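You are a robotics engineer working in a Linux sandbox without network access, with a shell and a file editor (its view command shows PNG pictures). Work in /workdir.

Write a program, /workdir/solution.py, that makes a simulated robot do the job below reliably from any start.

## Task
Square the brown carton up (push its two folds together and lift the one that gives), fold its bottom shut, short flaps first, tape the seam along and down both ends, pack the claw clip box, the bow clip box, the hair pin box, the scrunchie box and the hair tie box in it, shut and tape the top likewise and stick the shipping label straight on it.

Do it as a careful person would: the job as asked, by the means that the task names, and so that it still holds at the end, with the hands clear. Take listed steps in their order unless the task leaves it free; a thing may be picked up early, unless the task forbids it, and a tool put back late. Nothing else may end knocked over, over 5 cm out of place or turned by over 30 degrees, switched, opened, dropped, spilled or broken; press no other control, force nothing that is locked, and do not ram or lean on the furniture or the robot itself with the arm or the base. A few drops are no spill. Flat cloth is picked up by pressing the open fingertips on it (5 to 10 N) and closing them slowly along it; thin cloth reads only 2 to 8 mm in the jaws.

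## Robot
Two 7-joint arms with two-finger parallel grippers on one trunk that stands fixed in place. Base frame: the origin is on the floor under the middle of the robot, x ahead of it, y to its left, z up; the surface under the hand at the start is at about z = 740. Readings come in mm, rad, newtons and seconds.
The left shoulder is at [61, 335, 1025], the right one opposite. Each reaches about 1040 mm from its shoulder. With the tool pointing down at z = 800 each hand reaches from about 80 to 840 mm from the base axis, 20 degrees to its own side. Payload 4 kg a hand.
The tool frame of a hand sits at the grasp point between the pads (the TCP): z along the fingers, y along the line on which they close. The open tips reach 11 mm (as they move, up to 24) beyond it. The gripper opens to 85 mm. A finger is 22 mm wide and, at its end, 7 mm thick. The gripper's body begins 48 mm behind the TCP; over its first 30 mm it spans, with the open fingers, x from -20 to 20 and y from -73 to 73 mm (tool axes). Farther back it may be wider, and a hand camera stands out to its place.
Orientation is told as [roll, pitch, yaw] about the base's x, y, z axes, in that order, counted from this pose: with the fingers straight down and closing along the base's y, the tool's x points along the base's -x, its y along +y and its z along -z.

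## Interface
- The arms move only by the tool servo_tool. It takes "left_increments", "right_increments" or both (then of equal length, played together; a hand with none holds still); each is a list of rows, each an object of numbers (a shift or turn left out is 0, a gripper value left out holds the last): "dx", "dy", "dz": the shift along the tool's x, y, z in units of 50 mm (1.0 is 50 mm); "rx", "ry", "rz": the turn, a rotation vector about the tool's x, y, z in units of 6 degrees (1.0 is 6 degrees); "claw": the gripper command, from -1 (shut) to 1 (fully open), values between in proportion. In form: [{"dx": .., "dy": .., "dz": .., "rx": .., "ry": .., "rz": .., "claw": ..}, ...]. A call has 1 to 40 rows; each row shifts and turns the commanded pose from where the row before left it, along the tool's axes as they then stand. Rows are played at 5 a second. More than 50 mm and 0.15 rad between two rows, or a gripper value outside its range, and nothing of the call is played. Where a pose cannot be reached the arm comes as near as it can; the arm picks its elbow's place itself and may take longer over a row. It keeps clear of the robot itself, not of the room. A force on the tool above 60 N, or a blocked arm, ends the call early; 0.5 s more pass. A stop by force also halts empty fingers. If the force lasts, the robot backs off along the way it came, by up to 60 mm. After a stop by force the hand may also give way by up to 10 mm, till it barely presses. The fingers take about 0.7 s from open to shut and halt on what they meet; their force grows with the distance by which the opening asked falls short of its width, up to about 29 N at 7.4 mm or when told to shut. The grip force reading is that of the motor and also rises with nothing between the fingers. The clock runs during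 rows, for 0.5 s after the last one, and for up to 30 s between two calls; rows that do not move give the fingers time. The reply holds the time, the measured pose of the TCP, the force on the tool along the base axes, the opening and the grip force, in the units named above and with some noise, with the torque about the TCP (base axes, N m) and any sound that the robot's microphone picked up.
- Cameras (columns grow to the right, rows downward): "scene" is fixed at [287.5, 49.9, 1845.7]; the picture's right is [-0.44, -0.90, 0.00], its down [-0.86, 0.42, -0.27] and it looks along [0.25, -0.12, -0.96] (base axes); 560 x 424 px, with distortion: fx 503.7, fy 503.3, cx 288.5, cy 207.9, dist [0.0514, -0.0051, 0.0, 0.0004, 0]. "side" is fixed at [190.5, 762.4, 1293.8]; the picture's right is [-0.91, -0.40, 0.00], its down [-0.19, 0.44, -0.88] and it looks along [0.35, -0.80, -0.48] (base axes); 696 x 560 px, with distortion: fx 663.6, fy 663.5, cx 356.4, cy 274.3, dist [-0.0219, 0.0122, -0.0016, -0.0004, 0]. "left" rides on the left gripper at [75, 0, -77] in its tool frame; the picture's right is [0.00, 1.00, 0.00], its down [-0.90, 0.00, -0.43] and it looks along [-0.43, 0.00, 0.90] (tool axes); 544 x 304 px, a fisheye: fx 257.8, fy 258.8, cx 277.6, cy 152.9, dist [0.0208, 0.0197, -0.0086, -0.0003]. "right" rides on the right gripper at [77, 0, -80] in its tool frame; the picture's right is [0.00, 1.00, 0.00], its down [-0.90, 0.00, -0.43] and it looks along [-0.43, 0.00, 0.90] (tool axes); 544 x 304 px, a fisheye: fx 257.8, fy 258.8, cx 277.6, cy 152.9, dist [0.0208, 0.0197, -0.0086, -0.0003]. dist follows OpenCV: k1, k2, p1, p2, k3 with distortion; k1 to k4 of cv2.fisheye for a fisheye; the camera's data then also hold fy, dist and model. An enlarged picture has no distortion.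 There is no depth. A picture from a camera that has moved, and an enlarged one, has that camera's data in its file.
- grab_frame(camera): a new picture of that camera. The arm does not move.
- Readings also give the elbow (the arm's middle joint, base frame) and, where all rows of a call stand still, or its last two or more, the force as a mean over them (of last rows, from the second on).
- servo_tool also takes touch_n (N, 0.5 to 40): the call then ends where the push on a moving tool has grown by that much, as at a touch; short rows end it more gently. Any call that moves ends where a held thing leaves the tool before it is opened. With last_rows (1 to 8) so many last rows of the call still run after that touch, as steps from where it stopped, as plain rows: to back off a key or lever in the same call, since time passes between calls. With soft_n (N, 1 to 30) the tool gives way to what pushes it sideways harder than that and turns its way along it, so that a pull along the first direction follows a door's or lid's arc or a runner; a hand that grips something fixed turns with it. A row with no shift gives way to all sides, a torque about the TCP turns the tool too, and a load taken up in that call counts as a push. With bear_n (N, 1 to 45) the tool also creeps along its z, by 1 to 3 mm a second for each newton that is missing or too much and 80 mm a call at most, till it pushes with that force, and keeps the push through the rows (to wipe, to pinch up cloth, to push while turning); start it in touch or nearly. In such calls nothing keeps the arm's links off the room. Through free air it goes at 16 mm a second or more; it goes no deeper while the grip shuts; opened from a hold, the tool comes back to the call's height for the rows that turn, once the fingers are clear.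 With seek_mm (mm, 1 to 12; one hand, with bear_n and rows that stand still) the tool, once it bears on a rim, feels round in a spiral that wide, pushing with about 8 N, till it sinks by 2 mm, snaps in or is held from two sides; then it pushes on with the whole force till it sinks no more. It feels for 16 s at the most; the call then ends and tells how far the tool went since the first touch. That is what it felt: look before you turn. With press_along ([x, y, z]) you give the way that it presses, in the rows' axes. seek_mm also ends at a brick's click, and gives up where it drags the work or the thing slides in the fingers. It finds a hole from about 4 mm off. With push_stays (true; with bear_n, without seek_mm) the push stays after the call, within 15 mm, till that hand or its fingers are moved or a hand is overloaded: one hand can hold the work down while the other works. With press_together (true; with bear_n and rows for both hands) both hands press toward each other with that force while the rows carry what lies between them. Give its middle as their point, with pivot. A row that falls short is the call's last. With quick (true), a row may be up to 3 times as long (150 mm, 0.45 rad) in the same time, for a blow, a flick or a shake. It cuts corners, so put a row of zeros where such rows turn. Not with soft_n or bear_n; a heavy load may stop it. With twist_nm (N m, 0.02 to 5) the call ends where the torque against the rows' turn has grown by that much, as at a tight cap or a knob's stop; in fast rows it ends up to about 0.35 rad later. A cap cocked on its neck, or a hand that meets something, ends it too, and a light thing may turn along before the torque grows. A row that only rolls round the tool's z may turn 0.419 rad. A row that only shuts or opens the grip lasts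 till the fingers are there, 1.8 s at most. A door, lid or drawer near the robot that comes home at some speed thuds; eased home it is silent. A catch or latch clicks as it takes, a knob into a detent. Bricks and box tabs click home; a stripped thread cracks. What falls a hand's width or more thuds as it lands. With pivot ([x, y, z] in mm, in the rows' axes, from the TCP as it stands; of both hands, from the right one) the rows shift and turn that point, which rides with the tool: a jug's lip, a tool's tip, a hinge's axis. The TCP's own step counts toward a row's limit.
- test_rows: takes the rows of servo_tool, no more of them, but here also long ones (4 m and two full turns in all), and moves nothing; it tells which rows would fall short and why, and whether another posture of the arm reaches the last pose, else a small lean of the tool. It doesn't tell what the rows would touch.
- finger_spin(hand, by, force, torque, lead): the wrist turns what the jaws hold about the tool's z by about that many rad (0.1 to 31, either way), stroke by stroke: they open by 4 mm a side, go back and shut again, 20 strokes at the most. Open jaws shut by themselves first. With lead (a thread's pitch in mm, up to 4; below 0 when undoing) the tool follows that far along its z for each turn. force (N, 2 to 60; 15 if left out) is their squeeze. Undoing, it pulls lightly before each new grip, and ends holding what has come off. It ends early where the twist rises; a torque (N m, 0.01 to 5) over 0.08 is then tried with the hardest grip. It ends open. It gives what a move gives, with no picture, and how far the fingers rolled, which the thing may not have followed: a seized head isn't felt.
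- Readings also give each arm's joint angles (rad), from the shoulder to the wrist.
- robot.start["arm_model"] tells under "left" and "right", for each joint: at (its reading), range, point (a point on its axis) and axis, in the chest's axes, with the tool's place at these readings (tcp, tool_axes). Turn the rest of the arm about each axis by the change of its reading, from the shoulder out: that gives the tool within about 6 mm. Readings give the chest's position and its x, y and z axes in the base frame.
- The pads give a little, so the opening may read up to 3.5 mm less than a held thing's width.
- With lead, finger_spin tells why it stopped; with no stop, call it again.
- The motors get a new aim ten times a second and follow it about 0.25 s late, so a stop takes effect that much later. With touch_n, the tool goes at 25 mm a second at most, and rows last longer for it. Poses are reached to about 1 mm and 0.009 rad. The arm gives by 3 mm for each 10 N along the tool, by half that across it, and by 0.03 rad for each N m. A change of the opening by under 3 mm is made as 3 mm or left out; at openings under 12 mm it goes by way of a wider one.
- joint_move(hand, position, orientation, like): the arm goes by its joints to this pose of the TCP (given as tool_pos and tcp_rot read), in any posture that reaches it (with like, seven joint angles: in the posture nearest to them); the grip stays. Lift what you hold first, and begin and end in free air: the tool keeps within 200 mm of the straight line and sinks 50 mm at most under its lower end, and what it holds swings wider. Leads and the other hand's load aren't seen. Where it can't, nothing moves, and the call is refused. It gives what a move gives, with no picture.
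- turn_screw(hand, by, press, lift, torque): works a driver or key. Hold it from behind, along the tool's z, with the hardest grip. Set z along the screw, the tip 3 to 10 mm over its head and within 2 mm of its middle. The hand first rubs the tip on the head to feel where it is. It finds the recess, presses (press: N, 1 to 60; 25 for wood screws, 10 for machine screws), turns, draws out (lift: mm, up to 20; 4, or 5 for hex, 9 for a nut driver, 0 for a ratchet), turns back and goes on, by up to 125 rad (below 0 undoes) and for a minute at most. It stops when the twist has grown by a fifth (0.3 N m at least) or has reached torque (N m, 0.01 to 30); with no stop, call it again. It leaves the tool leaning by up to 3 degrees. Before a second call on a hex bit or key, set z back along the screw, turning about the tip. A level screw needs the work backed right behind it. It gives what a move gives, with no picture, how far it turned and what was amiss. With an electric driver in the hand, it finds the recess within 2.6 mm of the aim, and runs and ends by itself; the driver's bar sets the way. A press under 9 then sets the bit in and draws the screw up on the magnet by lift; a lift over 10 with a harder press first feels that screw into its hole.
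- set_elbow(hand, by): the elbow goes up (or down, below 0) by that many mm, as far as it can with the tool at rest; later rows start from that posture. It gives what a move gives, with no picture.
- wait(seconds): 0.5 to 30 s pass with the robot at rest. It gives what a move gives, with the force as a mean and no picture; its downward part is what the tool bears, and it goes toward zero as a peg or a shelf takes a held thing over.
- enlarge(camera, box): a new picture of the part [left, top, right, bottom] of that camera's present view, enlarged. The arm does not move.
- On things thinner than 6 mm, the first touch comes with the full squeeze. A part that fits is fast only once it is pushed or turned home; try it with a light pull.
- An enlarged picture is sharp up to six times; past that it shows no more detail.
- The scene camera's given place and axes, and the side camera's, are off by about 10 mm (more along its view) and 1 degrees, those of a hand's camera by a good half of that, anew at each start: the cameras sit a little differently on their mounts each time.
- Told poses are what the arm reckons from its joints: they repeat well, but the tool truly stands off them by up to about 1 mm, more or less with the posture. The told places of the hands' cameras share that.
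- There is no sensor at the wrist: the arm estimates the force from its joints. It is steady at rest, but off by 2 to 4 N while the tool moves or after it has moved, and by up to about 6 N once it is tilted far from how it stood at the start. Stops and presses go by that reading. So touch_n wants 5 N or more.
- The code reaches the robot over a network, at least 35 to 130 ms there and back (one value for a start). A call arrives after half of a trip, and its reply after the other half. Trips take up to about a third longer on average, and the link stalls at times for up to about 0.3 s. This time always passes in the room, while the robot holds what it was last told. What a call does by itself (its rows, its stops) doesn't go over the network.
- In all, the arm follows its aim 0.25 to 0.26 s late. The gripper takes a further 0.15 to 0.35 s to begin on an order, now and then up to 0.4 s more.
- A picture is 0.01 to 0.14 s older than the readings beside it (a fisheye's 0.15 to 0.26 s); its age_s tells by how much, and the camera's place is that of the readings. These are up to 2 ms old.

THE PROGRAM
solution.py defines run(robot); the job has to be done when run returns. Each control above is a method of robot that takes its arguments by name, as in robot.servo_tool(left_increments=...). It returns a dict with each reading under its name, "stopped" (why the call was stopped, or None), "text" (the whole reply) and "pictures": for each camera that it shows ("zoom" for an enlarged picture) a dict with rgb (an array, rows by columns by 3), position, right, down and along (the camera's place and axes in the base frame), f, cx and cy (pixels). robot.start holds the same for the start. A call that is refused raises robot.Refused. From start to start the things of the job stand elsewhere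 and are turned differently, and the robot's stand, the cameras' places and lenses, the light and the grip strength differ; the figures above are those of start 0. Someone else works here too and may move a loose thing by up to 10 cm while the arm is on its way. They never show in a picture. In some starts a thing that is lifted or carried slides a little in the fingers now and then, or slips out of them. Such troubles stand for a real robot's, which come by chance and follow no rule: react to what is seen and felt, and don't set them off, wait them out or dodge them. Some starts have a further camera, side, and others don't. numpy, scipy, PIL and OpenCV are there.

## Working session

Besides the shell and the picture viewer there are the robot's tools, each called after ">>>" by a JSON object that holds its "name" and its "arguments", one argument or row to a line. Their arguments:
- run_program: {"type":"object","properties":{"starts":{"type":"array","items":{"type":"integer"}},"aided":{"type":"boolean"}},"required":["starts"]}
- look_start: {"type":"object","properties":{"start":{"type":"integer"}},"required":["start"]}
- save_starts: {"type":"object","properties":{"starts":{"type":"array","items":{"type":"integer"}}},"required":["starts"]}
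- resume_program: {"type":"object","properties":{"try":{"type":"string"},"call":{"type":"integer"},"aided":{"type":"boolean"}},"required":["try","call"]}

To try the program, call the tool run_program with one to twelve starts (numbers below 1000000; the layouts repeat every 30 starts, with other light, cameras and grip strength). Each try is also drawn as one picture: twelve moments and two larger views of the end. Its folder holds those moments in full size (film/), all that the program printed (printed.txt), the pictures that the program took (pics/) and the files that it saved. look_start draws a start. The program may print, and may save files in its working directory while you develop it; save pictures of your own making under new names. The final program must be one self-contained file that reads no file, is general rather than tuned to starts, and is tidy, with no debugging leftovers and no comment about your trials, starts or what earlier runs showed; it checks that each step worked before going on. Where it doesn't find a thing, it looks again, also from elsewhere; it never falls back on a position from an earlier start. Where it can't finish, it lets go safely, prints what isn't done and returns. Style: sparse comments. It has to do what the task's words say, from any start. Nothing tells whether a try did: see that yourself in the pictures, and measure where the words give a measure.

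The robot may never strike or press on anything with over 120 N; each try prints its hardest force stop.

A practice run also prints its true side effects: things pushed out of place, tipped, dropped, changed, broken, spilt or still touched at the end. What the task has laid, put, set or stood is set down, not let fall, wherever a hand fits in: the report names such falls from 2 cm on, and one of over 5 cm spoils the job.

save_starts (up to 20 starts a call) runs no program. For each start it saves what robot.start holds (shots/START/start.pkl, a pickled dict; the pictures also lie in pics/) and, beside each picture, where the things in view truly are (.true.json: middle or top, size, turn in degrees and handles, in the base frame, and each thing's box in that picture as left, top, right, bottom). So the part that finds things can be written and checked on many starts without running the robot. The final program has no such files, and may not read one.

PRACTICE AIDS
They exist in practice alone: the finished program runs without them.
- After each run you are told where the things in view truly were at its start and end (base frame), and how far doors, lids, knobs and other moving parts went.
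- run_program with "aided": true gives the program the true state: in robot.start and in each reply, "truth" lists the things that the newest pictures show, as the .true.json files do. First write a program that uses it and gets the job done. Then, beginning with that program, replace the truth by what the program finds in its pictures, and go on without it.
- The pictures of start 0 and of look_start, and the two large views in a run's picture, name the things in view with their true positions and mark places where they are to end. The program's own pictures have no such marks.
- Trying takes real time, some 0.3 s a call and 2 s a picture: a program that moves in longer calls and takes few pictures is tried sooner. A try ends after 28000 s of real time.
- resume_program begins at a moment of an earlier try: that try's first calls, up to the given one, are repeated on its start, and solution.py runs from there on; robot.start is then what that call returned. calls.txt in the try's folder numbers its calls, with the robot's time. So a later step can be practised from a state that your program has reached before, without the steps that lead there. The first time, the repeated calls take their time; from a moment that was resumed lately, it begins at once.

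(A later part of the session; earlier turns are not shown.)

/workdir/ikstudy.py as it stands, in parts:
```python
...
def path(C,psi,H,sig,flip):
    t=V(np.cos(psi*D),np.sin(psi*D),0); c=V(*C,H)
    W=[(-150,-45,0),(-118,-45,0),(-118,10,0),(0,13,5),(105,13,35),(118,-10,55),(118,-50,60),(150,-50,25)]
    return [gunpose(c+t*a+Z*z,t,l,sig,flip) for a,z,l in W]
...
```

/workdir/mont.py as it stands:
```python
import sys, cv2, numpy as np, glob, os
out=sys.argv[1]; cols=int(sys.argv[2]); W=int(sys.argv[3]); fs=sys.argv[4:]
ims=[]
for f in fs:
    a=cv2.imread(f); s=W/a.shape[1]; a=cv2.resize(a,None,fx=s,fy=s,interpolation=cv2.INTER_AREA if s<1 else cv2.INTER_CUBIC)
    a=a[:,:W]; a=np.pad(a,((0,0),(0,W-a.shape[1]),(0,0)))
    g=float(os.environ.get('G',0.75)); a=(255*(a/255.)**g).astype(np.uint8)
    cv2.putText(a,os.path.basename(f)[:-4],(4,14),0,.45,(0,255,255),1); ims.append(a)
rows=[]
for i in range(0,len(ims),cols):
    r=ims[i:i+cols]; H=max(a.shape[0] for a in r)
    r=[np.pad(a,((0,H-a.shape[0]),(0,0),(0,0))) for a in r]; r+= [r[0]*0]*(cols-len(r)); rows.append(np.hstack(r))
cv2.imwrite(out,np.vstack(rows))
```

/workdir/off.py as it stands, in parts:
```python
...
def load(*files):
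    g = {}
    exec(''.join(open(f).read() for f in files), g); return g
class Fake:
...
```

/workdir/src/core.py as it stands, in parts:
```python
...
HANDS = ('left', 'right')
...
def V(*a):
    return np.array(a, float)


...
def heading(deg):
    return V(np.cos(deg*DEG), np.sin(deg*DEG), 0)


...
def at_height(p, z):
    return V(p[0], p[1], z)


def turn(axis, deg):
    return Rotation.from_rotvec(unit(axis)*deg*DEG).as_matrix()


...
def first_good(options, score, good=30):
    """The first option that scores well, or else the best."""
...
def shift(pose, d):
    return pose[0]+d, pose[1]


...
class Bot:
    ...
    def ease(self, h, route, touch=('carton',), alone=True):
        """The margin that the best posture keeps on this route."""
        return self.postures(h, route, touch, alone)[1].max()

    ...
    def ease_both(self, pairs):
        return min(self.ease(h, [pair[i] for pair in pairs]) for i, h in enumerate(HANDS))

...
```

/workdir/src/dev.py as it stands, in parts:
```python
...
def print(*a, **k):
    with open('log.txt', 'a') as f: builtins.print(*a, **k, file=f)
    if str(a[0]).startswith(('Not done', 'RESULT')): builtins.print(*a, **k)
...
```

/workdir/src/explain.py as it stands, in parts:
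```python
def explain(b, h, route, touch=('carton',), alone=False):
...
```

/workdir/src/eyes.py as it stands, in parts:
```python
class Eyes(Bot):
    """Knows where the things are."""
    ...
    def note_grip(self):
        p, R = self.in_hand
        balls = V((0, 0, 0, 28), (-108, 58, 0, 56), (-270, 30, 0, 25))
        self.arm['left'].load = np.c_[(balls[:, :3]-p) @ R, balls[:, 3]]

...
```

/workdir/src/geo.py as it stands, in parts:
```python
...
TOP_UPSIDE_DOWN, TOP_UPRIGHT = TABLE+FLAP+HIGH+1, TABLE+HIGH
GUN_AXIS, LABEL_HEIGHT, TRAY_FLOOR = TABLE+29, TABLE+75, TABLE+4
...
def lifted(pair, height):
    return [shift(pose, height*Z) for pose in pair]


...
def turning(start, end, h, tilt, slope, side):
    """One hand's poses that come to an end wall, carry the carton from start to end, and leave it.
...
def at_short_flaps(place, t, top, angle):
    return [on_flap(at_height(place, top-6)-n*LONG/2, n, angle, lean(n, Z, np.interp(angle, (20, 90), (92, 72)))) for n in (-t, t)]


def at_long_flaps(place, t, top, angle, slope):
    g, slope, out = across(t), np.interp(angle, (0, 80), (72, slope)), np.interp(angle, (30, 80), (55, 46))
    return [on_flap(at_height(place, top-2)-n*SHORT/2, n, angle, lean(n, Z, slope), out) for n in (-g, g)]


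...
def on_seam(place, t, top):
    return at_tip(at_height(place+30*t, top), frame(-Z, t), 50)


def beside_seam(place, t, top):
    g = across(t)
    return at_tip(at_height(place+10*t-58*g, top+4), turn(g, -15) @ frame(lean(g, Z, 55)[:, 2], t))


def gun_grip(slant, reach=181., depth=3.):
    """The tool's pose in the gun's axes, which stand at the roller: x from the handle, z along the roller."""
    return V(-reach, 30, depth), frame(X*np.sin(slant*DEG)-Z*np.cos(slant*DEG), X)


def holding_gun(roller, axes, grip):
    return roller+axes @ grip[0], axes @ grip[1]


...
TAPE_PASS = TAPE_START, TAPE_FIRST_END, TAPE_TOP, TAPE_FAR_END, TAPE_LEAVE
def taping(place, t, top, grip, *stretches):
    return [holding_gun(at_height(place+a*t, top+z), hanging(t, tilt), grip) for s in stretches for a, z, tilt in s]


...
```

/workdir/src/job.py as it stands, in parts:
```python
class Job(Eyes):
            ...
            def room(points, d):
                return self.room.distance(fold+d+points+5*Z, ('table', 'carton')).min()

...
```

```bash
cd /workdir; ls -la --time-style=full-iso runs/056_start6*/ | grep -E "log.txt|calls.txt|printed|^runs|z01"; cat > tmp/l.py <<'E'
import pickle, numpy as np, json, glob
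A=pickle.load(open('tmp/layouts.pkl','rb'))
for k in range(30):
    a=A[k]; e=a['edges']; l=a.get('carton leaflet'); c=a['brown carton']; t=a['white order tray']; g=a['blue tape gun']; s=a['shipping label']
    f=lambda t:'(%4.0f %4.0f y%4.0f)'%(t['centre'][0],t['centre'][1],t['yaw']) if t else '        -        '
    print(k,e,'leaf',f(l),'carton',f(c),'tray',f(t),'gun',f(g),'label',f(s))
E
python3 tmp/l.py; grep -l "leaflet" shots/*/pics/*.true.json shots/*/*.true.json 2>/dev/null | wc -l; ls shots/1 shots/1/pics
```

```text
runs/056_start61/:
-rw-r--r--  1 agent agent     5258 1970-01-01 00:00:00.000000000 +0000 calls.txt
-rw-r--r--  1 agent agent     2161 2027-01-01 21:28:29.413289297 +0000 log.txt
-rw-r--r--  1 agent agent      303 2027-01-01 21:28:29.413289297 +0000 printed.txt
-rw-r--r--  1 agent agent  1173976 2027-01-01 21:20:57.016134623 +0000 z01_push_folds.pkl
-rw-r--r--  1 agent agent   584962 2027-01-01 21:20:57.013857140 +0000 z01_push_folds.png
runs/056_start62/:
-rw-r--r--  1 agent agent    2524 1970-01-01 00:00:00.000000000 +0000 calls.txt
-rw-r--r--  1 agent agent    1256 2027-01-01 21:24:03.147958461 +0000 log.txt
-rw-r--r--  1 agent agent     401 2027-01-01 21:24:03.147958461 +0000 printed.txt
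-rw-r--r--  1 agent agent 1173976 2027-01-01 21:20:26.226417233 +0000 z01_push_folds.pkl
-rw-r--r--  1 agent agent  623051 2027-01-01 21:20:26.221855668 +0000 z01_push_folds.png
runs/056_start64/:
-rw-r--r--  1 agent agent     737 1970-01-01 00:00:00.000000000 +0000 calls.txt
-rw-r--r--  1 agent agent      23 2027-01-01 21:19:05.725239247 +0000 log.txt
-rw-r--r--  1 agent agent     886 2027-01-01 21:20:07.313854764 +0000 printed.txt
runs/056_start67/:
-rw-r--r--  1 agent agent    13108 1970-01-01 00:00:00.000000000 +0000 calls.txt
-rw-r--r--  1 agent agent     6072 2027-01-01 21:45:59.303431702 +0000 log.txt
-rw-r--r--  1 agent agent       79 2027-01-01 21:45:59.303431702 +0000 printed.txt
-rw-r--r--  1 agent agent  1173976 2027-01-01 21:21:05.597224190 +0000 z01_push_folds.pkl
-rw-r--r--  1 agent agent   496945 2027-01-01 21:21:05.593857550 +0000 z01_push_folds.png
0 (np.float64(332.0), np.float64(-708.0), np.float64(548.0)) leaf ( 832  -58 y -90) carton ( 535  -15 y-103) tray ( 556 -439 y 156) gun ( 596  210 y  -3) label ( 596  381 y-107)
1 (np.float64(196.0), np.float64(-668.0), np.float64(560.0)) leaf ( 733  -28 y -77) carton ( 383  -13 y -76) tray ( 474 -456 y  41) gun ( 414  195 y  -6) label ( 467  376 y-100)
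2 (np.float64(208.0), np.float64(-668.0), np.float64(588.0)) leaf ( 692  -15 y -87) carton ( 441  -56 y-131) tray ( 472 -408 y  56) gun ( 428  212 y   0) label ( 471  407 y-112)
3 (np.float64(256.0), np.float64(-704.0), np.float64(520.0)) leaf ( 757 -124 y -87) carton ( 474  -54 y -96) tray ( 416 -428 y  75) gun ( 484  188 y   1) label ( 509  333 y -81)
4 (np.float64(336.0), np.float64(-680.0), np.float64(576.0)) leaf ( 836  -30 y -90) carton ( 532    1 y-103) tray ( 683 -462 y  -5) gun ( 533  207 y   0) label ( 600  380 y-110)
5 (np.float64(264.0), np.float64(-572.0), np.float64(664.0)) leaf ( 764   78 y -90) carton ( 537   28 y -95) tray ( 502 -373 y  -1) gun ( 533  298 y   0) label ( 524  439 y -74)
6 (np.float64(260.0), np.float64(-648.0), np.float64(616.0)) leaf ( 760    2 y -90) carton ( 460    4 y -62) tray ( 539 -430 y  45) gun ( 440  233 y   4) label ( 502  393 y -65)
7 (np.float64(300.0), np.float64(-532.0), np.float64(708.0)) leaf ( 799  125 y -91) carton ( 469   49 y -96) tray ( 506 -358 y-173) gun ( 525  298 y  -5) label ( 531  478 y -97)
8 (np.float64(304.0), np.float64(-588.0), np.float64(612.0)) leaf ( 804   62 y -90) carton ( 546  103 y-104) tray ( 479 -328 y -35) gun ( 474  300 y  -1) label ( 541  439 y -91)
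9 (np.float64(256.0), np.float64(-604.0), np.float64(656.0)) leaf ( 764   65 y -97) carton ( 488    5 y -91) tray ( 574 -393 y -11) gun ( 449  284 y  -2) label ( 480  457 y-100)
10 (np.float64(260.0), np.float64(-644.0), np.float64(608.0)) leaf ( 760    6 y -90) carton ( 471   47 y -99) tray ( 539 -403 y  76) gun ( 486  242 y   0) label ( 502  423 y-105)
11 (np.float64(396.0), np.float64(-556.0), np.float64(692.0)) leaf ( 896   94 y -90) carton ( 595  143 y -88) tray ( 634 -341 y 173) gun ( 616  334 y  -1) label ( 651  509 y-104)
12 (np.float64(372.0), np.float64(-696.0), np.float64(516.0)) leaf ( 872  -46 y -90) carton ( 541  -48 y -82) tray ( 536 -472 y -97) gun ( 534  199 y   0) label ( 614  347 y -97)
13 (np.float64(236.0), np.float64(-600.0), np.float64(584.0)) leaf ( 776   54 y -86) carton ( 440   16 y -98) tray ( 582 -356 y-165) gun ( 483  262 y -15) label ( 477  453 y-103)
14 (np.float64(292.0), np.float64(-588.0), np.float64(636.0)) leaf ( 792   62 y -90) carton ( 505   66 y-123) tray ( 601 -413 y-132) gun ( 532  293 y  -3) label ( 534  466 y -80)
15 (np.float64(220.0), np.float64(-708.0), np.float64(524.0)) leaf ( 713 -112 y -94) carton ( 444  -99 y-100) tray ( 402 -503 y  41) gun ( 419  201 y   9) label ( 437  361 y -93)
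16 (np.float64(264.0), np.float64(-580.0), np.float64(636.0)) leaf ( 764   70 y -90) carton ( 525   92 y -81) tray ( 466 -368 y  11) gun ( 500  301 y  -1) label ( 555  476 y-110)
17 (np.float64(240.0), np.float64(-656.0), np.float64(584.0)) leaf ( 740   -6 y -90) carton ( 470   13 y -84) tray ( 578 -406 y 162) gun ( 498  236 y   4) label ( 484  403 y -94)
18 (np.float64(340.0), np.float64(-612.0), np.float64(640.0)) leaf ( 840   38 y -90) carton ( 616   81 y-127) tray ( 532 -372 y  86) gun ( 551  283 y  -1) label ( 604  439 y -98)
19 (np.float64(348.0), np.float64(-672.0), np.float64(552.0)) leaf ( 848  -22 y -90) carton ( 600   -1 y -74) tray ( 596 -466 y-173) gun ( 577  221 y   1) label ( 606  362 y -84)
20 (np.float64(404.0), np.float64(-716.0), np.float64(536.0)) leaf ( 904  -66 y -90) carton ( 600 -110 y -93) tray ( 599 -507 y 109) gun ( 617  186 y   0) label ( 632  325 y -64)
21 (np.float64(216.0), np.float64(-596.0), np.float64(416.0)) leaf ( 742   70 y -82) carton ( 444  -20 y -58) tray ( 404 -398 y 138) gun ( 436  284 y   0) label ( 451  472 y -84)
22 (np.float64(296.0), np.float64(-700.0), np.float64(536.0)) leaf ( 796  -50 y -90) carton ( 523  -22 y -88) tray ( 479 -401 y  84) gun ( 516  177 y  -1) label ( 577  378 y-125)
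23 (np.float64(296.0), np.float64(-760.0), np.float64(556.0)) leaf ( 796 -110 y -90) carton ( 500  -21 y -98) tray ( 558 -489 y-176) gun ( 531  182 y  -3) label ( 552  383 y-122)
24 (np.float64(304.0), np.float64(-568.0), np.float64(668.0)) leaf ( 816  149 y -88) carton ( 476   91 y-109) tray ( 528 -322 y-168) gun ( 538  341 y  -2) label ( 541  519 y-108)
25 (np.float64(324.0), np.float64(-764.0), np.float64(472.0)) leaf ( 824 -114 y -90) carton ( 538  -64 y -62) tray ( 687 -522 y -75) gun ( 567  136 y   0) label ( 575  288 y-102)
26 (np.float64(360.0), np.float64(-732.0), np.float64(528.0)) leaf ( 860  -82 y -90) carton ( 562  -38 y -87) tray ( 497 -522 y  54) gun ( 524  205 y   1) label ( 607  346 y -74)
27 (np.float64(216.0), np.float64(-732.0), np.float64(508.0)) leaf ( 716  -82 y -90) carton ( 395  -72 y -80) tray ( 419 -511 y  11) gun ( 417  138 y  -3) label ( 436  317 y-117)
28 (np.float64(240.0), np.float64(-572.0), np.float64(712.0)) leaf ( 740   78 y -90) carton ( 463   78 y-111) tray ( 417 -314 y   8) gun ( 458  333 y   1) label ( 487  503 y-102)
29 (np.float64(344.0), np.float64(-620.0), np.float64(596.0)) leaf ( 844   30 y -90) carton ( 569  -12 y -81) tray ( 518 -407 y 175) gun ( 522  239 y   1) label ( 609  418 y -95)
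44
shots/1:
pics
start.pkl

shots/1/pics:
000_left.json
000_left.png
000_left.true.json
000_right.json
000_right.png
000_right.true.json
000_scene.json
000_scene.png
000_scene.true.json
000_side.json
000_side.png
000_side.true.json
```

```bash
cd /workdir; cat src/explain.py off.py; time python3 sim.py 1 7 2 27; cat runs/056_start67/calls.txt | tail -22 | cut -c1-150
```

```text
def explain(b, h, route, touch=('carton',), alone=False):
    Q, m = b.postures(h, route, touch, alone); q = Q[m.argmax()][None]; arm = b.arm[h]; worst = (1e9,)
    P = dense({h: route[0]}, {h: route}, 50, 10)[h]
    for k, pose in enumerate(P):
        q, miss = arm.solve(q, pose, 3); j = np.minimum(q-arm.low, arm.high-q)[0]*250; B, r = arm.balls(q); B = B[0]
        c = [(j.min(), 'j%d' % (j.argmin()+1)), (100-miss[0]*2e4, 'miss')]
        for n in list(b.room.boxes)+['table', 'wall']:
            rm = Room(); rm.boxes = {n: b.room.boxes[n]} if n in b.room.boxes else {}; rm.wall = b.room.wall if n == 'wall' else -1e4
            d = rm.distance(B, () if n == 'table' else ('table',))-r; d[7] = 1e3; d[8:] += 15
            if n == 'table' or n.split()[0] in touch: d[8:] = 1e3
            if n.split()[0] in touch: d[5:] = 1e3
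            c.append((d.min(), '%s/ball%d' % (n, d.argmin())))
        c.append((b.clearance(h, q, touch, alone)[0]+.1, 'self'))
        w = min(c)
        if w[0] < worst[0]-.1 and worst[0] > -15: worst = (w[0], w[1], '%d/%d' % (k, len(P)))
    return '[%.0f %s @%s]' % worst
import pickle, json, sys, types
def load(*files):
    g = {}
    exec(''.join(open(f).read() for f in files), g); return g
class Fake:
    class Refused(Exception): pass
    def __init__(s, k): s.start = pickle.load(open(f'/workdir/shots/{k}/start.pkl', 'rb'))
def truth(k):
    import glob
    T = {}
    for f in sorted(glob.glob(f'/workdir/shots/{k}/pics/*.true.json')):
        for t in json.load(open(f))['things']: T[t['name']] = t
    return T
 1 ok calls 503 jumps 42 spot [ 385. -150.] 44 tape_seam/take_gun90:l:X:[-11 pole/ball4 @33/69] tape_seam/run_tape90:l:X:[-15 pole/ball4 @0/35] HIT:run_tape90:l:-15 turn_carton90:l:6:[7 j4 @2/32] turn_to/turn_carton180:l:X:[-22 feeder/ball4 @28/33] turn_carton180:r:2:[6 j6 @32/33] HIT:turn_carton180:l:-5 bend_flaps270:r:2:[3 j4 @7/8] MISS:bend_flaps270:r tape_seam/take_gun270:l:X:[-54 pole/ball3 @33/69] tape_seam/run_tape270:l:X:[-9 pole/ball4 @0/35] HIT:run_tape270:l:-8 stick_label270:l:6:[16 pole/ball2 @0/9]
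 7 ok calls 482 jumps 31 spot [485.  -5.] 44 take_gun270:l:1:[1 j6 @9/69] stick_label270:l:X:[-11 pole/ball4 @5/9] HIT:stick_label270:l:-7
 2 ok calls 491 jumps 29 spot [465. -15.] 44 push_folds0:r:7:[9 j4 @3/46] turn_carton180:l:1:[3 j4 @2/33] tape_seam/take_gun270:l:X:[-18 pole/ball2 @34/66] stick_label270:l:X:[-23 pole/ball4 @5/9] HIT:stick_label270:l:-5
27 ok calls 489 jumps 23 spot [495. -85.] 44 run_tape90:l:6:[46 leaflet/ball15 @24/35] turn_carton180:l:6:[6 gun roller/ball10 @26/33]
571 1174.4 s servo_tool
572 1174.5 s grab_frame
573 1174.6 s enlarge
574 1174.7 s grab_frame
575 1180.5 s servo_tool
576 1181.5 s wait
577 1181.6 s grab_frame
578 1184.6 s servo_tool
579 1186.4 s grab_frame
580 1186.5 s enlarge
581 1186.6 s grab_frame
582 1189.6 s servo_tool
583 1191.2 s servo_tool
584 1192.6 s servo_tool
585 1195.1 s servo_tool
586 1195.9 s servo_tool
587 1201.7 s servo_tool
588 1203.6 s servo_tool
589 1207.9 s servo_tool
590 1208.0 s grab_frame
591 1208.0 s enlarge
592 1208.1 s grab_frame
real	1m21.166s
user	2m25.978s
sys	0m0.729s
```

```bash
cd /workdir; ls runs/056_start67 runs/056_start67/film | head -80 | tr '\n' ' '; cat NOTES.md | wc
```

```text
runs/056_start67: calls.txt data.pkl film film.png log.txt pics printed.txt solution.py states.pkl z01_push_folds.pkl z01_push_folds.png z02_set_creases.pkl z02_set_creases.png z03_turn_carton.pkl z03_turn_carton.png z04_turn_carton.pkl z04_turn_carton.png z05_fold_short_flaps.pkl z05_fold_short_flaps.png z06_fold_long_flaps.pkl z06_fold_long_flaps.png z07_hold_seam.pkl z07_hold_seam.png z08_take_gun.pkl z08_take_gun.png z09_run_tape.pkl z09_run_tape.png z10_put_gun_back.pkl z10_put_gun_back.png z11_hold_seam.pkl z11_hold_seam.png z12_take_gun.pkl z12_take_gun.png z13_hold_seam.pkl z13_hold_seam.png z14_take_gun.pkl z14_take_gun.png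 z15_run_tape.pkl z15_run_tape.png z16_put_gun_back.pkl z16_put_gun_back.png z17_turn_carton.pkl z17_turn_carton.png z18_turn_carton.pkl z18_turn_carton.png z19_turn_carton.pkl z19_turn_carton.png z20_turn_carton.pkl z20_turn_carton.png z21_spread_long_flaps.pkl z21_spread_long_flaps.png z22_pack.pkl z22_pack.png z23_pack.pkl z23_pack.png z24_pack.pkl z24_pack.png z25_pack.pkl z25_pack.png z26_pack.pkl z26_pack.png z27_pack.pkl z27_pack.png z28_fold_short_flaps.pkl z28_fold_short_flaps.png z29_fold_long_flaps.pkl z29_fold_long_flaps.png z30_hold_seam.pkl z30_hold_seam.png z31_take_gun.pkl z31_take_gun.png z32_run_tape.pkl z32_run_tape.png z33_put_gun_back.pkl z33_put_gun_back.png  runs/056_start67/film: 00_0s.png 01_74s.png      34    1194    7118
```

```bash
cd /workdir; cat > tmp/map1.py <<'E'
import sys, os; os.environ['OMP_NUM_THREADS'] = '1'; sys.path.insert(0,'/workdir')
from off import *
import numpy as np, time
globals().update(load('src/core.py','src/cam.py','src/geo.py','src/eyes.py','src/explain.py'))
b=Eyes(Fake(1)); b.room.wall=-700
xs=range(410,571,30); ys=range(-150,91,30)
def cell(a):
    x,y,h=a; out=[]
    for top in (TOP_UPSIDE_DOWN,TOP_UPRIGHT):
        for sl,re in ((20,181),(38,194)):
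            b.in_hand=gun_grip(sl,re); b.note_grip()
            out.append(b.ease('left',taping(V(x,y,740),heading(h),top,b.in_hand,*TAPE_PASS),('carton','gun')))
    return out
if __name__=='__main__':
    from multiprocessing import Pool
    with Pool(2) as p:
        for h in (30,40,50,60,70):
            t=time.time(); R=np.array(p.map(cell,[(x,y,h) for x in xs for y in ys])).reshape(len(xs),len(ys),4)
            print('heading',h,'y=',list(ys),'%.0fs'%(time.time()-t))
            for x,r in zip(xs,R): print(x,' | '.join(' '.join('%3.0f'%max(v,-9) for v in r[:,k]) for k in range(4)))
E
python3 tmp/map1.py
```

```text
heading 30 y= [-150, -120, -90, -60, -30, 0, 30, 60, 90] 16s
410  31  31  35  16  -9  -9  -9  -9  -9 |  55  55  55  56  64  59  45  32  20 |  31  31  16  -9  -9  -9  -9  -9  -9 |  55  55  55  56  39  21   5  -9  -9
440  61  61  44  25   7  -9  -9  -9  -9 |  85  85  85  86  83  68  53  39  28 |  61  46  25   4  -9  -9  -9  -9  -9 |  85  85  85  66  48  31  14  -9  -9
470  91  73  54  36  17   0  -9  -9  -9 | 100 100 100  71  92  76  63  50  38 |  78  56  36  16  -9  -9  -9  -9  -9 |  97  99  96  77  59  41  25  10  -9
500 100  84  65  46  28  12  -9  -9  -9 | 100 100 100 100 100  87  71  48  -9 |  89  68  48  28   8  -9  -9  -9  -9 | 100 100 100  88  70  53  38  23  10
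530 100  96  77  58  41  26  12   0  -9 |  -9  -9  -9  -9  -9  -9  -9  -9  -9 | 100  80  60  41  22   5  -9  -9  -9 |  -9  -9  -9  -9  -9  -9  -9  -9  -9
560 100 100  90  72  56  42  29  18   9 |  -9  -9  -9  -9  -9  -9  -9  -9  -9 | 100  93  74  55  38  23   8  -9  -9 |  -9  -9  -9  -9  -9  -9  -9  -9  -9
heading 40 y= [-150, -120, -90, -60, -30, 0, 30, 60, 90] 17s
410  10   9   9   9  15   3  -9  -9  -9 |  49  40  39  39  39  42  53  46  33 |  10   9   9   9  -9  -9  -9  -9  -9 |  49  40  39  39  39  42  23   6  -9
440  39  39  39  39  29  10  -9  -9  -9 |  77  70  69  69  69  71  69  54  42 |  39  39  39  30   9  -9  -9  -9  -9 |  77  70  69  69  69  50  32  15   0
470  69  69  69  57  38  19   2  -9  -9 | 100 100  99  99  99  94  78  65  52 |  69  69  61  39  18  -9  -9  -9  -9 |  99  97  96  97  79  60  43  28  13
500  99  99  87  67  48  31  14  -9  -9 | 100 100 100 100 100 100  90  75  63 |  99  92  71  50  30  11  -9  -9  -9 | 100  99 100  99  90  72  56  40  25
530 100 100  98  78  61  44  28  12  -9 | 100 100 100 100 100 100 100  88  74 | 100 100  82  62  43  25   7  -9  -9 | 100 100 100 100 100  86  69  54  38
560 100 100 100  92  75  58  41  27  13 | 100 100 100 100 100 100 100  82  48 | 100 100  96  76  59  41  22   6  -9 | 100 100 100 100 100  97  83  68  54
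heading 50 y= [-150, -120, -90, -60, -30, 0, 30, 60, 90] 17s
410  29  10  -2  -3  -3  -3   4  -9  -9 |  76  57  41  33  33  33  33  37  50 |  29  10  -2  -3  -9  -9  -9  -9  -9 |  76  57  41  33  33  33  33  31  13
440  52  36  27  27  27  27  20   1  -9 |  99  82  69  63  63  63  63  66  59 |  52  36  27  27  14   1  -9  -9  -9 |  99  82  69  63  62  63  56  38  21
470  77  64  57  57  57  47  28   9  -9 | 100 100  98  93  92  92  92  83  68 |  76  63  57  45  32  17   3  -9  -9 |  94  99  84  67  92  85  66  48  31
500 100  92  87  87  75  56  37  19   3 | 100 100 100 100 100 100 100  93  79 | 100  90  77  63  48  34  18  -9  -9 |  98  97  95  92  94  94  77  59  43
530 100 100 100 100  86  67  48  32  16 | 100 100 100 100 100 100 100 100  91 | 100 100  94  80  64  50  30  12  -9 |  99  99  97  85  97  98  90  72  58
560 100 100 100 100  98  79  62  46  32 | 100 100 100 100 100 100 100 100  65 | 100 100 100  97  83  63  44  27  12 | 100  99  99  99  98  97  99  88  73
heading 60 y= [-150, -120, -90, -60, -30, 0, 30, 60, 90] 17s
410  27  25  23   9  -4  -5  -9  -9  -9 |  91  86  71  56  42  36  36  36  36 |  17   8  -9  -9  -9  -9  -9  -9  -9 |  56  70  64  56  42  36  36  32  27
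440  50  48  41  35  26  21  14   9   2 | 100 100  97  82  71  66  66  66  66 |  38  28  18   8  -9  -9  -9  -9  -9 |  54  91  84  76  69  61  54  49  42
470  74  69  61  54  45  39  31  25  16 | 100 100 100 100 100  96  96  93  89 |  60  48  39  29  20   9   1  -9  -9 |  99 100  99  95  88  75  74  65  57
500  98  89  81  72  65  57  50  42  31 | 100 100 100 100 100 100 100 100 100 |  80  70  59  49  39  29  20  10  -9 |  99  93  99  98  91  80  79  75  69
530 100 100 100  92  84  75  67  58  42 | 100 100 100 100 100 100 100 100 100 | 100  91  80  70  59  50  39  28  17 |  99  99 100  93  74  88  48  88  81
560 100 100 100 100 100  95  85  73  55 | 100 100 100 100 100 100 100 100 100 | 100 100 100  91  80  70  59  47  37 |  99 100  97  97  95  94  86  95  95
heading 70 y= [-150, -120, -90, -60, -30, 0, 30, 60, 90] 17s
410  -9  -9  -9  -9  -9  -9  -9  -9  -9 |  27  29  34  40  49  57  52  48  46 |  -9  -9  -9  -9  -9  -9  -9  -9  -9 |  20  19  21  22  19  17  15  13  12
440  -9  -9  -9  -9  -9  -9  -9  -9  -9 |  51  53  57  62  69  74  74  72  72 |  -9  -9  -9  -9  -9  -9  -9  -9  -9 |  43  42  44  43  38  37  33  -9  28
470  18  14  13  14  17  15  13   9   6 |  75  77  80  85  92  92  91  89  76 |  17  10   5  -9  -9  -9  -9  -9  -9 |  67  66  67  62  59  57  52  50  46
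500  42  38  37  37  39  34  31  27  24 |  98 100 100 100 100 100 100 100  93 |  40  33  28  22  15  10   3  -9  -9 |  90  90  88  84  80  76  72  69  65
530  65  59  60  61  59  55  50  47  42 | 100 100 100 100 100 100 100 100 100 |  63  57  50  44  37  31  25  19  13 | 100 100  99  99 100  96  81  82  84
560  89  85  84  85  80  76  70  66  62 | 100 100 100 100 100 100 100 100 100 |  86  80  73  66  60  53  47  40  35 | 100  99  99 100 100  99  97  85  69
```

```bash
cd /workdir; cat > tmp/map2.py <<'E'
import sys, os; os.environ['OMP_NUM_THREADS'] = '1'; sys.path.insert(0,'/workdir')
from off import *
import numpy as np, time
globals().update(load('src/core.py','src/cam.py','src/geo.py','src/eyes.py','src/explain.py'))
b=Eyes(Fake(1)); b.room.wall=-700
xs=range(410,571,30); ys=range(-150,91,30)
def best(opts,f): return f(first_good(opts,f))
def turnease(start,end):
    options = [(tilt, slope, 0) for slope in (60, 70, 45) for tilt in (15, -25, 0, 35)] if start[2]==end[2] else [(tilt, slope, 180) for slope in (27, 35, 20, 45) for tilt in (45, 35, 57)]
    return min(best(options, lambda o: b.ease(h, sum(turning(start, end, h, *o), []))) for h in HANDS)
def cellA(a):
    x,y=a; p=V(x,y,740)
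    return [turnease((p,-Y,r),(p,-Y,r+90)) for r in (0,90,180)]+[turnease((p,-Y,270),(p,-heading(45),270))]
def cell(a):
    x,y,h=a; out=[]; p=V(x,y,740); t=heading(h)
    def fl(path): return b.ease_both([lifted(path[0],45)]+path[::5])
    tops=(TOP_UPSIDE_DOWN,TOP_UPRIGHT)
    out.append(min(fl([at_short_flaps(p,t,top,a) for a in range(-18,153,5)]) for top in tops))
    out.append(min(best((55,62),lambda s:fl([at_long_flaps(p,t,top,a,s) for a in range(a0,96,4)])) for top,a0 in zip(tops,(-30,-60))))
    out.append(min(b.ease('right',[shift(on_seam(p,t,top),110*Z),on_seam(p,t,top),beside_seam(p,t,top)]) for top in tops))
    out.append(min(turnease((p,-Y,r),(p,-t,r)) for r in (90,270)))
    return out
def show(R):
    for x,r in zip(xs,R): print(x,' | '.join(' '.join('%3.0f'%max(v,-9) for v in r[:,k]) for k in range(r.shape[1])))
if __name__=='__main__':
    from multiprocessing import Pool
    with Pool(2) as p:
        print('roll 0,90,180, yaw; y=',list(ys)); show(np.array(p.map(cellA,[(x,y) for x in xs for y in ys])).reshape(len(xs),len(ys),-1))
        for h in (30,40,50,60):
            t=time.time(); R=np.array(p.map(cell,[(x,y,h) for x in xs for y in ys])).reshape(len(xs),len(ys),-1)
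            print('heading',h,'short long hold yaw','%.0fs'%(time.time()-t)); show(R)
    A=pickle.load(open('tmp/layouts.pkl','rb'))
    for k in range(30):
        g=A[k]['blue tape gun']; G=turn(Z,g['yaw']); roller=at_height(g['handles'][0],GUN_AXIS)+G@V(237.5,-30,0)
        o=[]
        for s in (20,26,32):
            pick=holding_gun(roller,G,gun_grip(s)); o.append(b.ease('left',[shift(pick,90*Z),pick,shift(pick,130*Z+30*X)]))
        print(k,np.round(o),end='; ')
E
python3 tmp/map2.py
```

```text
roll 0,90,180, yaw; y= [-150, -120, -90, -60, -30, 0, 30, 60, 90]
410  25  24  31  36  32  36  36  34  42 |  35  41  31  33  37  30  38  33  41 |  21  25  28  32  39  34  32  29  26 |  38  32  27  26  27  31  36  38  40
440  34  32  33  36  41  46  39  33  46 |  35  32  33  35  38  40  35  33  46 |  30  32  32  35  39  31  39  33  30 |  34  55  51  49  50  53  40  60  38
470  30  24  48  59  64  68  61  57  54 |  33  45  52  59  61  63  58  57  54 |  28  23  41  44  49  52  47  41  38 |  55  47  41  37  35  36  40  46  48
500  23  25  45  56  69  82  82  79  78 |  34  13  44  57  76  81  81  80  79 |  25  40  38  38  68  70  67  65  62 |  77  69  64  60  59  60  63  41  60
530  26  39  38  45  64  81  82  82  82 |  23  42  42  55  69  81  80  81  81 |  15  33  32  42  64  70  70  70  70 |  65  78  86  84  83  83  39  56  74
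560  22  36  43  44  60  71  82  82  82 |  13  42  24  48  54  74  81  81  81 |  18  29  47  41  55  59  70  70  70 |  45  57  55  72  74  42  57  63  55
heading 30 short long hold yaw 92s
410  12  23  35  50  66  83 100 100 100 | 100 100  86  71  57  45  34  39  35 | 100 100 100 100 100 100 100 100 100 |  -9  -9  -9  -9   1  16  32  32  30
440  33  42  54  67  82  99 100 100 100 | 100 100 100  89  76  65  55  48  43 | 100 100 100 100 100 100 100 100 100 |   3  -9  -9   5  19  33  48  37  41
470  41  63  73  86 100 100 100 100 100 | 100 100 100 100  96  86  77  70  65 | 100 100 100 100 100 100 100 100  91 |  25  21  19  24  37  51  38  40  57
500  -9  -9  68  91 100 100 100 100 100 | 100 100 100 100 100 100  99  92  88 | 100 100 100 100 100 100 100  90  67 |  48  44  36  40  37  34  34  34  35
530  -9  -9  -9  47  76  94 100 100 100 | 100 100 100 100 100 100 100 100 100 | 100 100 100 100 100 100  86  63   3 |  33  38  36  35  31  47  57  57  59
560  -9  -9  -9  -9  -9  48  73  88  99 |  94  97  99 100 100  99  95  90  81 | 100 100 100 100  94  78  54  -9  -9 |  45  51  48  42  46  63  70  61  49
heading 40 short long hold yaw 74s
410  17  25  36  48  63  78  95 100 100 | 100 100  82  64  48  34  33  24  17 | 100 100 100 100 100 100 100 100 100 |  19  13   9   8  10  16  32  38  38
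440  38  46  55  67  80  95 100 100 100 | 100 100  97  81  66  52  41  31  36 | 100 100 100 100 100 100 100 100 100 |  41  35  32  31  32  31  48  37  41
470  60  67  76  87  99 100 100 100 100 | 100 100 100  98  84  72  61  52  45 | 100 100 100 100 100 100 100 100  91 |  33  36  30  54  42  43  32  39  57
500  18  72  94 100 100 100 100 100 100 | 100 100 100 100 100  92  82  73  67 | 100 100 100 100 100 100 100  90  66 |  54  47  42  39  38  41  31  51  71
530  -9  -9  56  82  98 100 100 100 100 |  83  86  87  87  85  82  77  69  57 | 100 100 100 100 100 100  85  63  -9 |  66  70  62  63  62  41  46  64  57
560  -9  -9  -9  -9  61  81  95 100 100 |  57  58  58  57  53  46  34  -9  -9 | 100 100 100 100  94  78  54  -9  -9 |  45  56  67  31  31  45  61  79  83
heading 50 short long hold yaw 57s
410  27  33  42  53  65  79  95 100 100 | 100 100  86  67  49  32  29  17   6 | 100 100 100 100 100 100 100 100 100 |  36  36  47  45  41  38  37  38  31
440  49  55  63  73  84  98 100 100 100 | 100 100 100  82  64  48  34  33  24 | 100 100 100 100 100 100 100 100 100 |  56  47  41  36  33  33  36  42  40
470  72  77  84  93 100 100 100 100 100 |  97  98  99  97  81  66  53  41  32 | 100 100 100 100 100 100 100 100  91 |  77  69  63  59  57  57  59  34  39
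500  76  96 100 100 100 100 100 100 100 |  77  78  77  76  73  68  61  50  32 | 100 100 100 100 100 100 100  90  66 |  82  92  86  82  80  81  32  35  53
530  -9  64  87 100 100 100 100 100 100 |  50  50  49  46  39  29   9  -9  -9 | 100 100 100 100 100 100  86  63   0 |  66  77  87  96 100  36  37  51  69
560  -9  -9  41  72  90 100 100 100 100 |   7   4  -9  -9  -9  -9  -9  -9  -9 | 100 100 100 100  95  79  55  -9  -9 |  45  57  67  36  32  43  55  70  85
heading 60 short long hold yaw 55s
410  42  47  53  62  73  86 100 100 100 | 100 100  99  79  59  40  34  19   6 | 100 100 100 100 100 100 100 100 100 |  76  64  55  47  41  38  38  38  39
440  64  68  75  83  93 100 100 100 100 |  93  93  93  90  72  54  37  34  21 | 100 100 100 100 100 100 100 100 100 |  97  86  77  70  65  62  61  61  30
470  87  91  97 100 100 100 100 100 100 |  74  73  72  69  64  57  48  33   4 | 100 100 100 100 100 100 100 100  91 |  92 100  98  93  88  85  85  30  33
500  99 100 100 100 100 100 100 100 100 |  49  47  44  39  31  17  -9  -9  -9 | 100 100 100 100 100 100 100  91  68 |  79  92 100 100 100 100  36  35  50
530  70  92 100 100 100 100 100 100 100 |  11   6  -9  -9  -9  -9  -9  -9  -9 |  90  96 100 100 100 100  88  65  14 |  35  32  32  34  38  33  43  55  68
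560  -9  55  80  96 100 100 100 100 100 |  -9  -9  -9  -9  -9  -9  -9  -9  -9 |  59  64  68  70  69  65  57  -9  -9 |  45  42  42  44  48  55  64  75  87
0 [100. 100.  98.]; 1 [   15.  -546. -2446.]; 2 [   24.     2. -1444.]; 3 [74. 53. 33.]; 4 [100.  78.  57.]; 5 [82. 57. 34.]; 6 [  30.    9. -822.]; 7 [73. 48. 25.]; 8 [   34.    10. -1345.]; 9 [   17.  -694. -2916.]; 10 [56. 32. 11.]; 11 [100. 100.  96.]; 12 [100.  81.  61.]; 13 [  42.   17. -540.]; 14 [80. 55. 32.]; 15 [36. 19.  5.]; 16 [55. 31.  7.]; 17 [71. 49. 28.]; 18 [98. 73. 50.]; 19 [100. 100.  85.]; 20 [100. 100. 100.]; 21 [    7. -1577. -3748.]; 22 [98. 75. 56.]; 23 [100.  83.  61.]; 24 [82. 57. 34.]; 25 [100. 100. 100.]; 26 [97. 74. 54.]; 27 [49. 31. 14.]; 28 [   19.  -495. -2842.]; 29 [85. 61. 40.]; 
```

```bash
cd /workdir; sed -n 28,75p runs/056_start62/calls.txt | awk '{printf "%s:%s:%s ", $1,$2,$4}'; ls runs/056_start62/film; python3 mont.py tmp/m.png 3 560 runs/056_start62/film/0[0-7]*.png runs/056_start62/z0[1-3]*.png runs/056_start62/film/1[01]*.png
```

```text
28:41.4:wait 29:41.4:grab_frame 30:45.1:servo_tool 31:46.1:wait 32:46.2:grab_frame 33:49.2:servo_tool 34:50.3:wait 35:50.4:grab_frame 36:52.4:servo_tool 37:53.4:wait 38:53.5:grab_frame 39:57.6:servo_tool 40:61.1:servo_tool 41:62.1:wait 42:62.2:grab_frame 43:66.5:servo_tool 44:73.4:joint_move 45:75.1:servo_tool 46:75.2:grab_frame 47:75.2:enlarge 48:75.3:grab_frame 49:78.0:servo_tool 50:79.6:servo_tool 51:80.9:servo_tool 52:83.0:servo_tool 53:84.6:servo_tool 54:85.7:servo_tool 55:88.3:servo_tool 56:92.6:servo_tool 57:93.4:servo_tool 58:97.0:servo_tool 59:98.0:wait 60:98.0:grab_frame 61:101.9:servo_tool 62:106.3:servo_tool 63:108.2:servo_tool 64:109.8:servo_tool 65:114.0:servo_tool 66:118.5:servo_tool 67:126.6:servo_tool 68:128.5:servo_tool 69:130.4:servo_tool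 70:130.4:grab_frame 71:130.5:enlarge 72:130.6:grab_frame 73:134.9:servo_tool 74:146.4:joint_move 75:147.6:servo_tool 00_0s.png
01_21s.png
02_37s.png
03_50s.png
04_73s.png
05_88s.png
06_108s.png
07_131s.png
08_166s.png
09_202s.png
10_232s.png
11_252s.png
```

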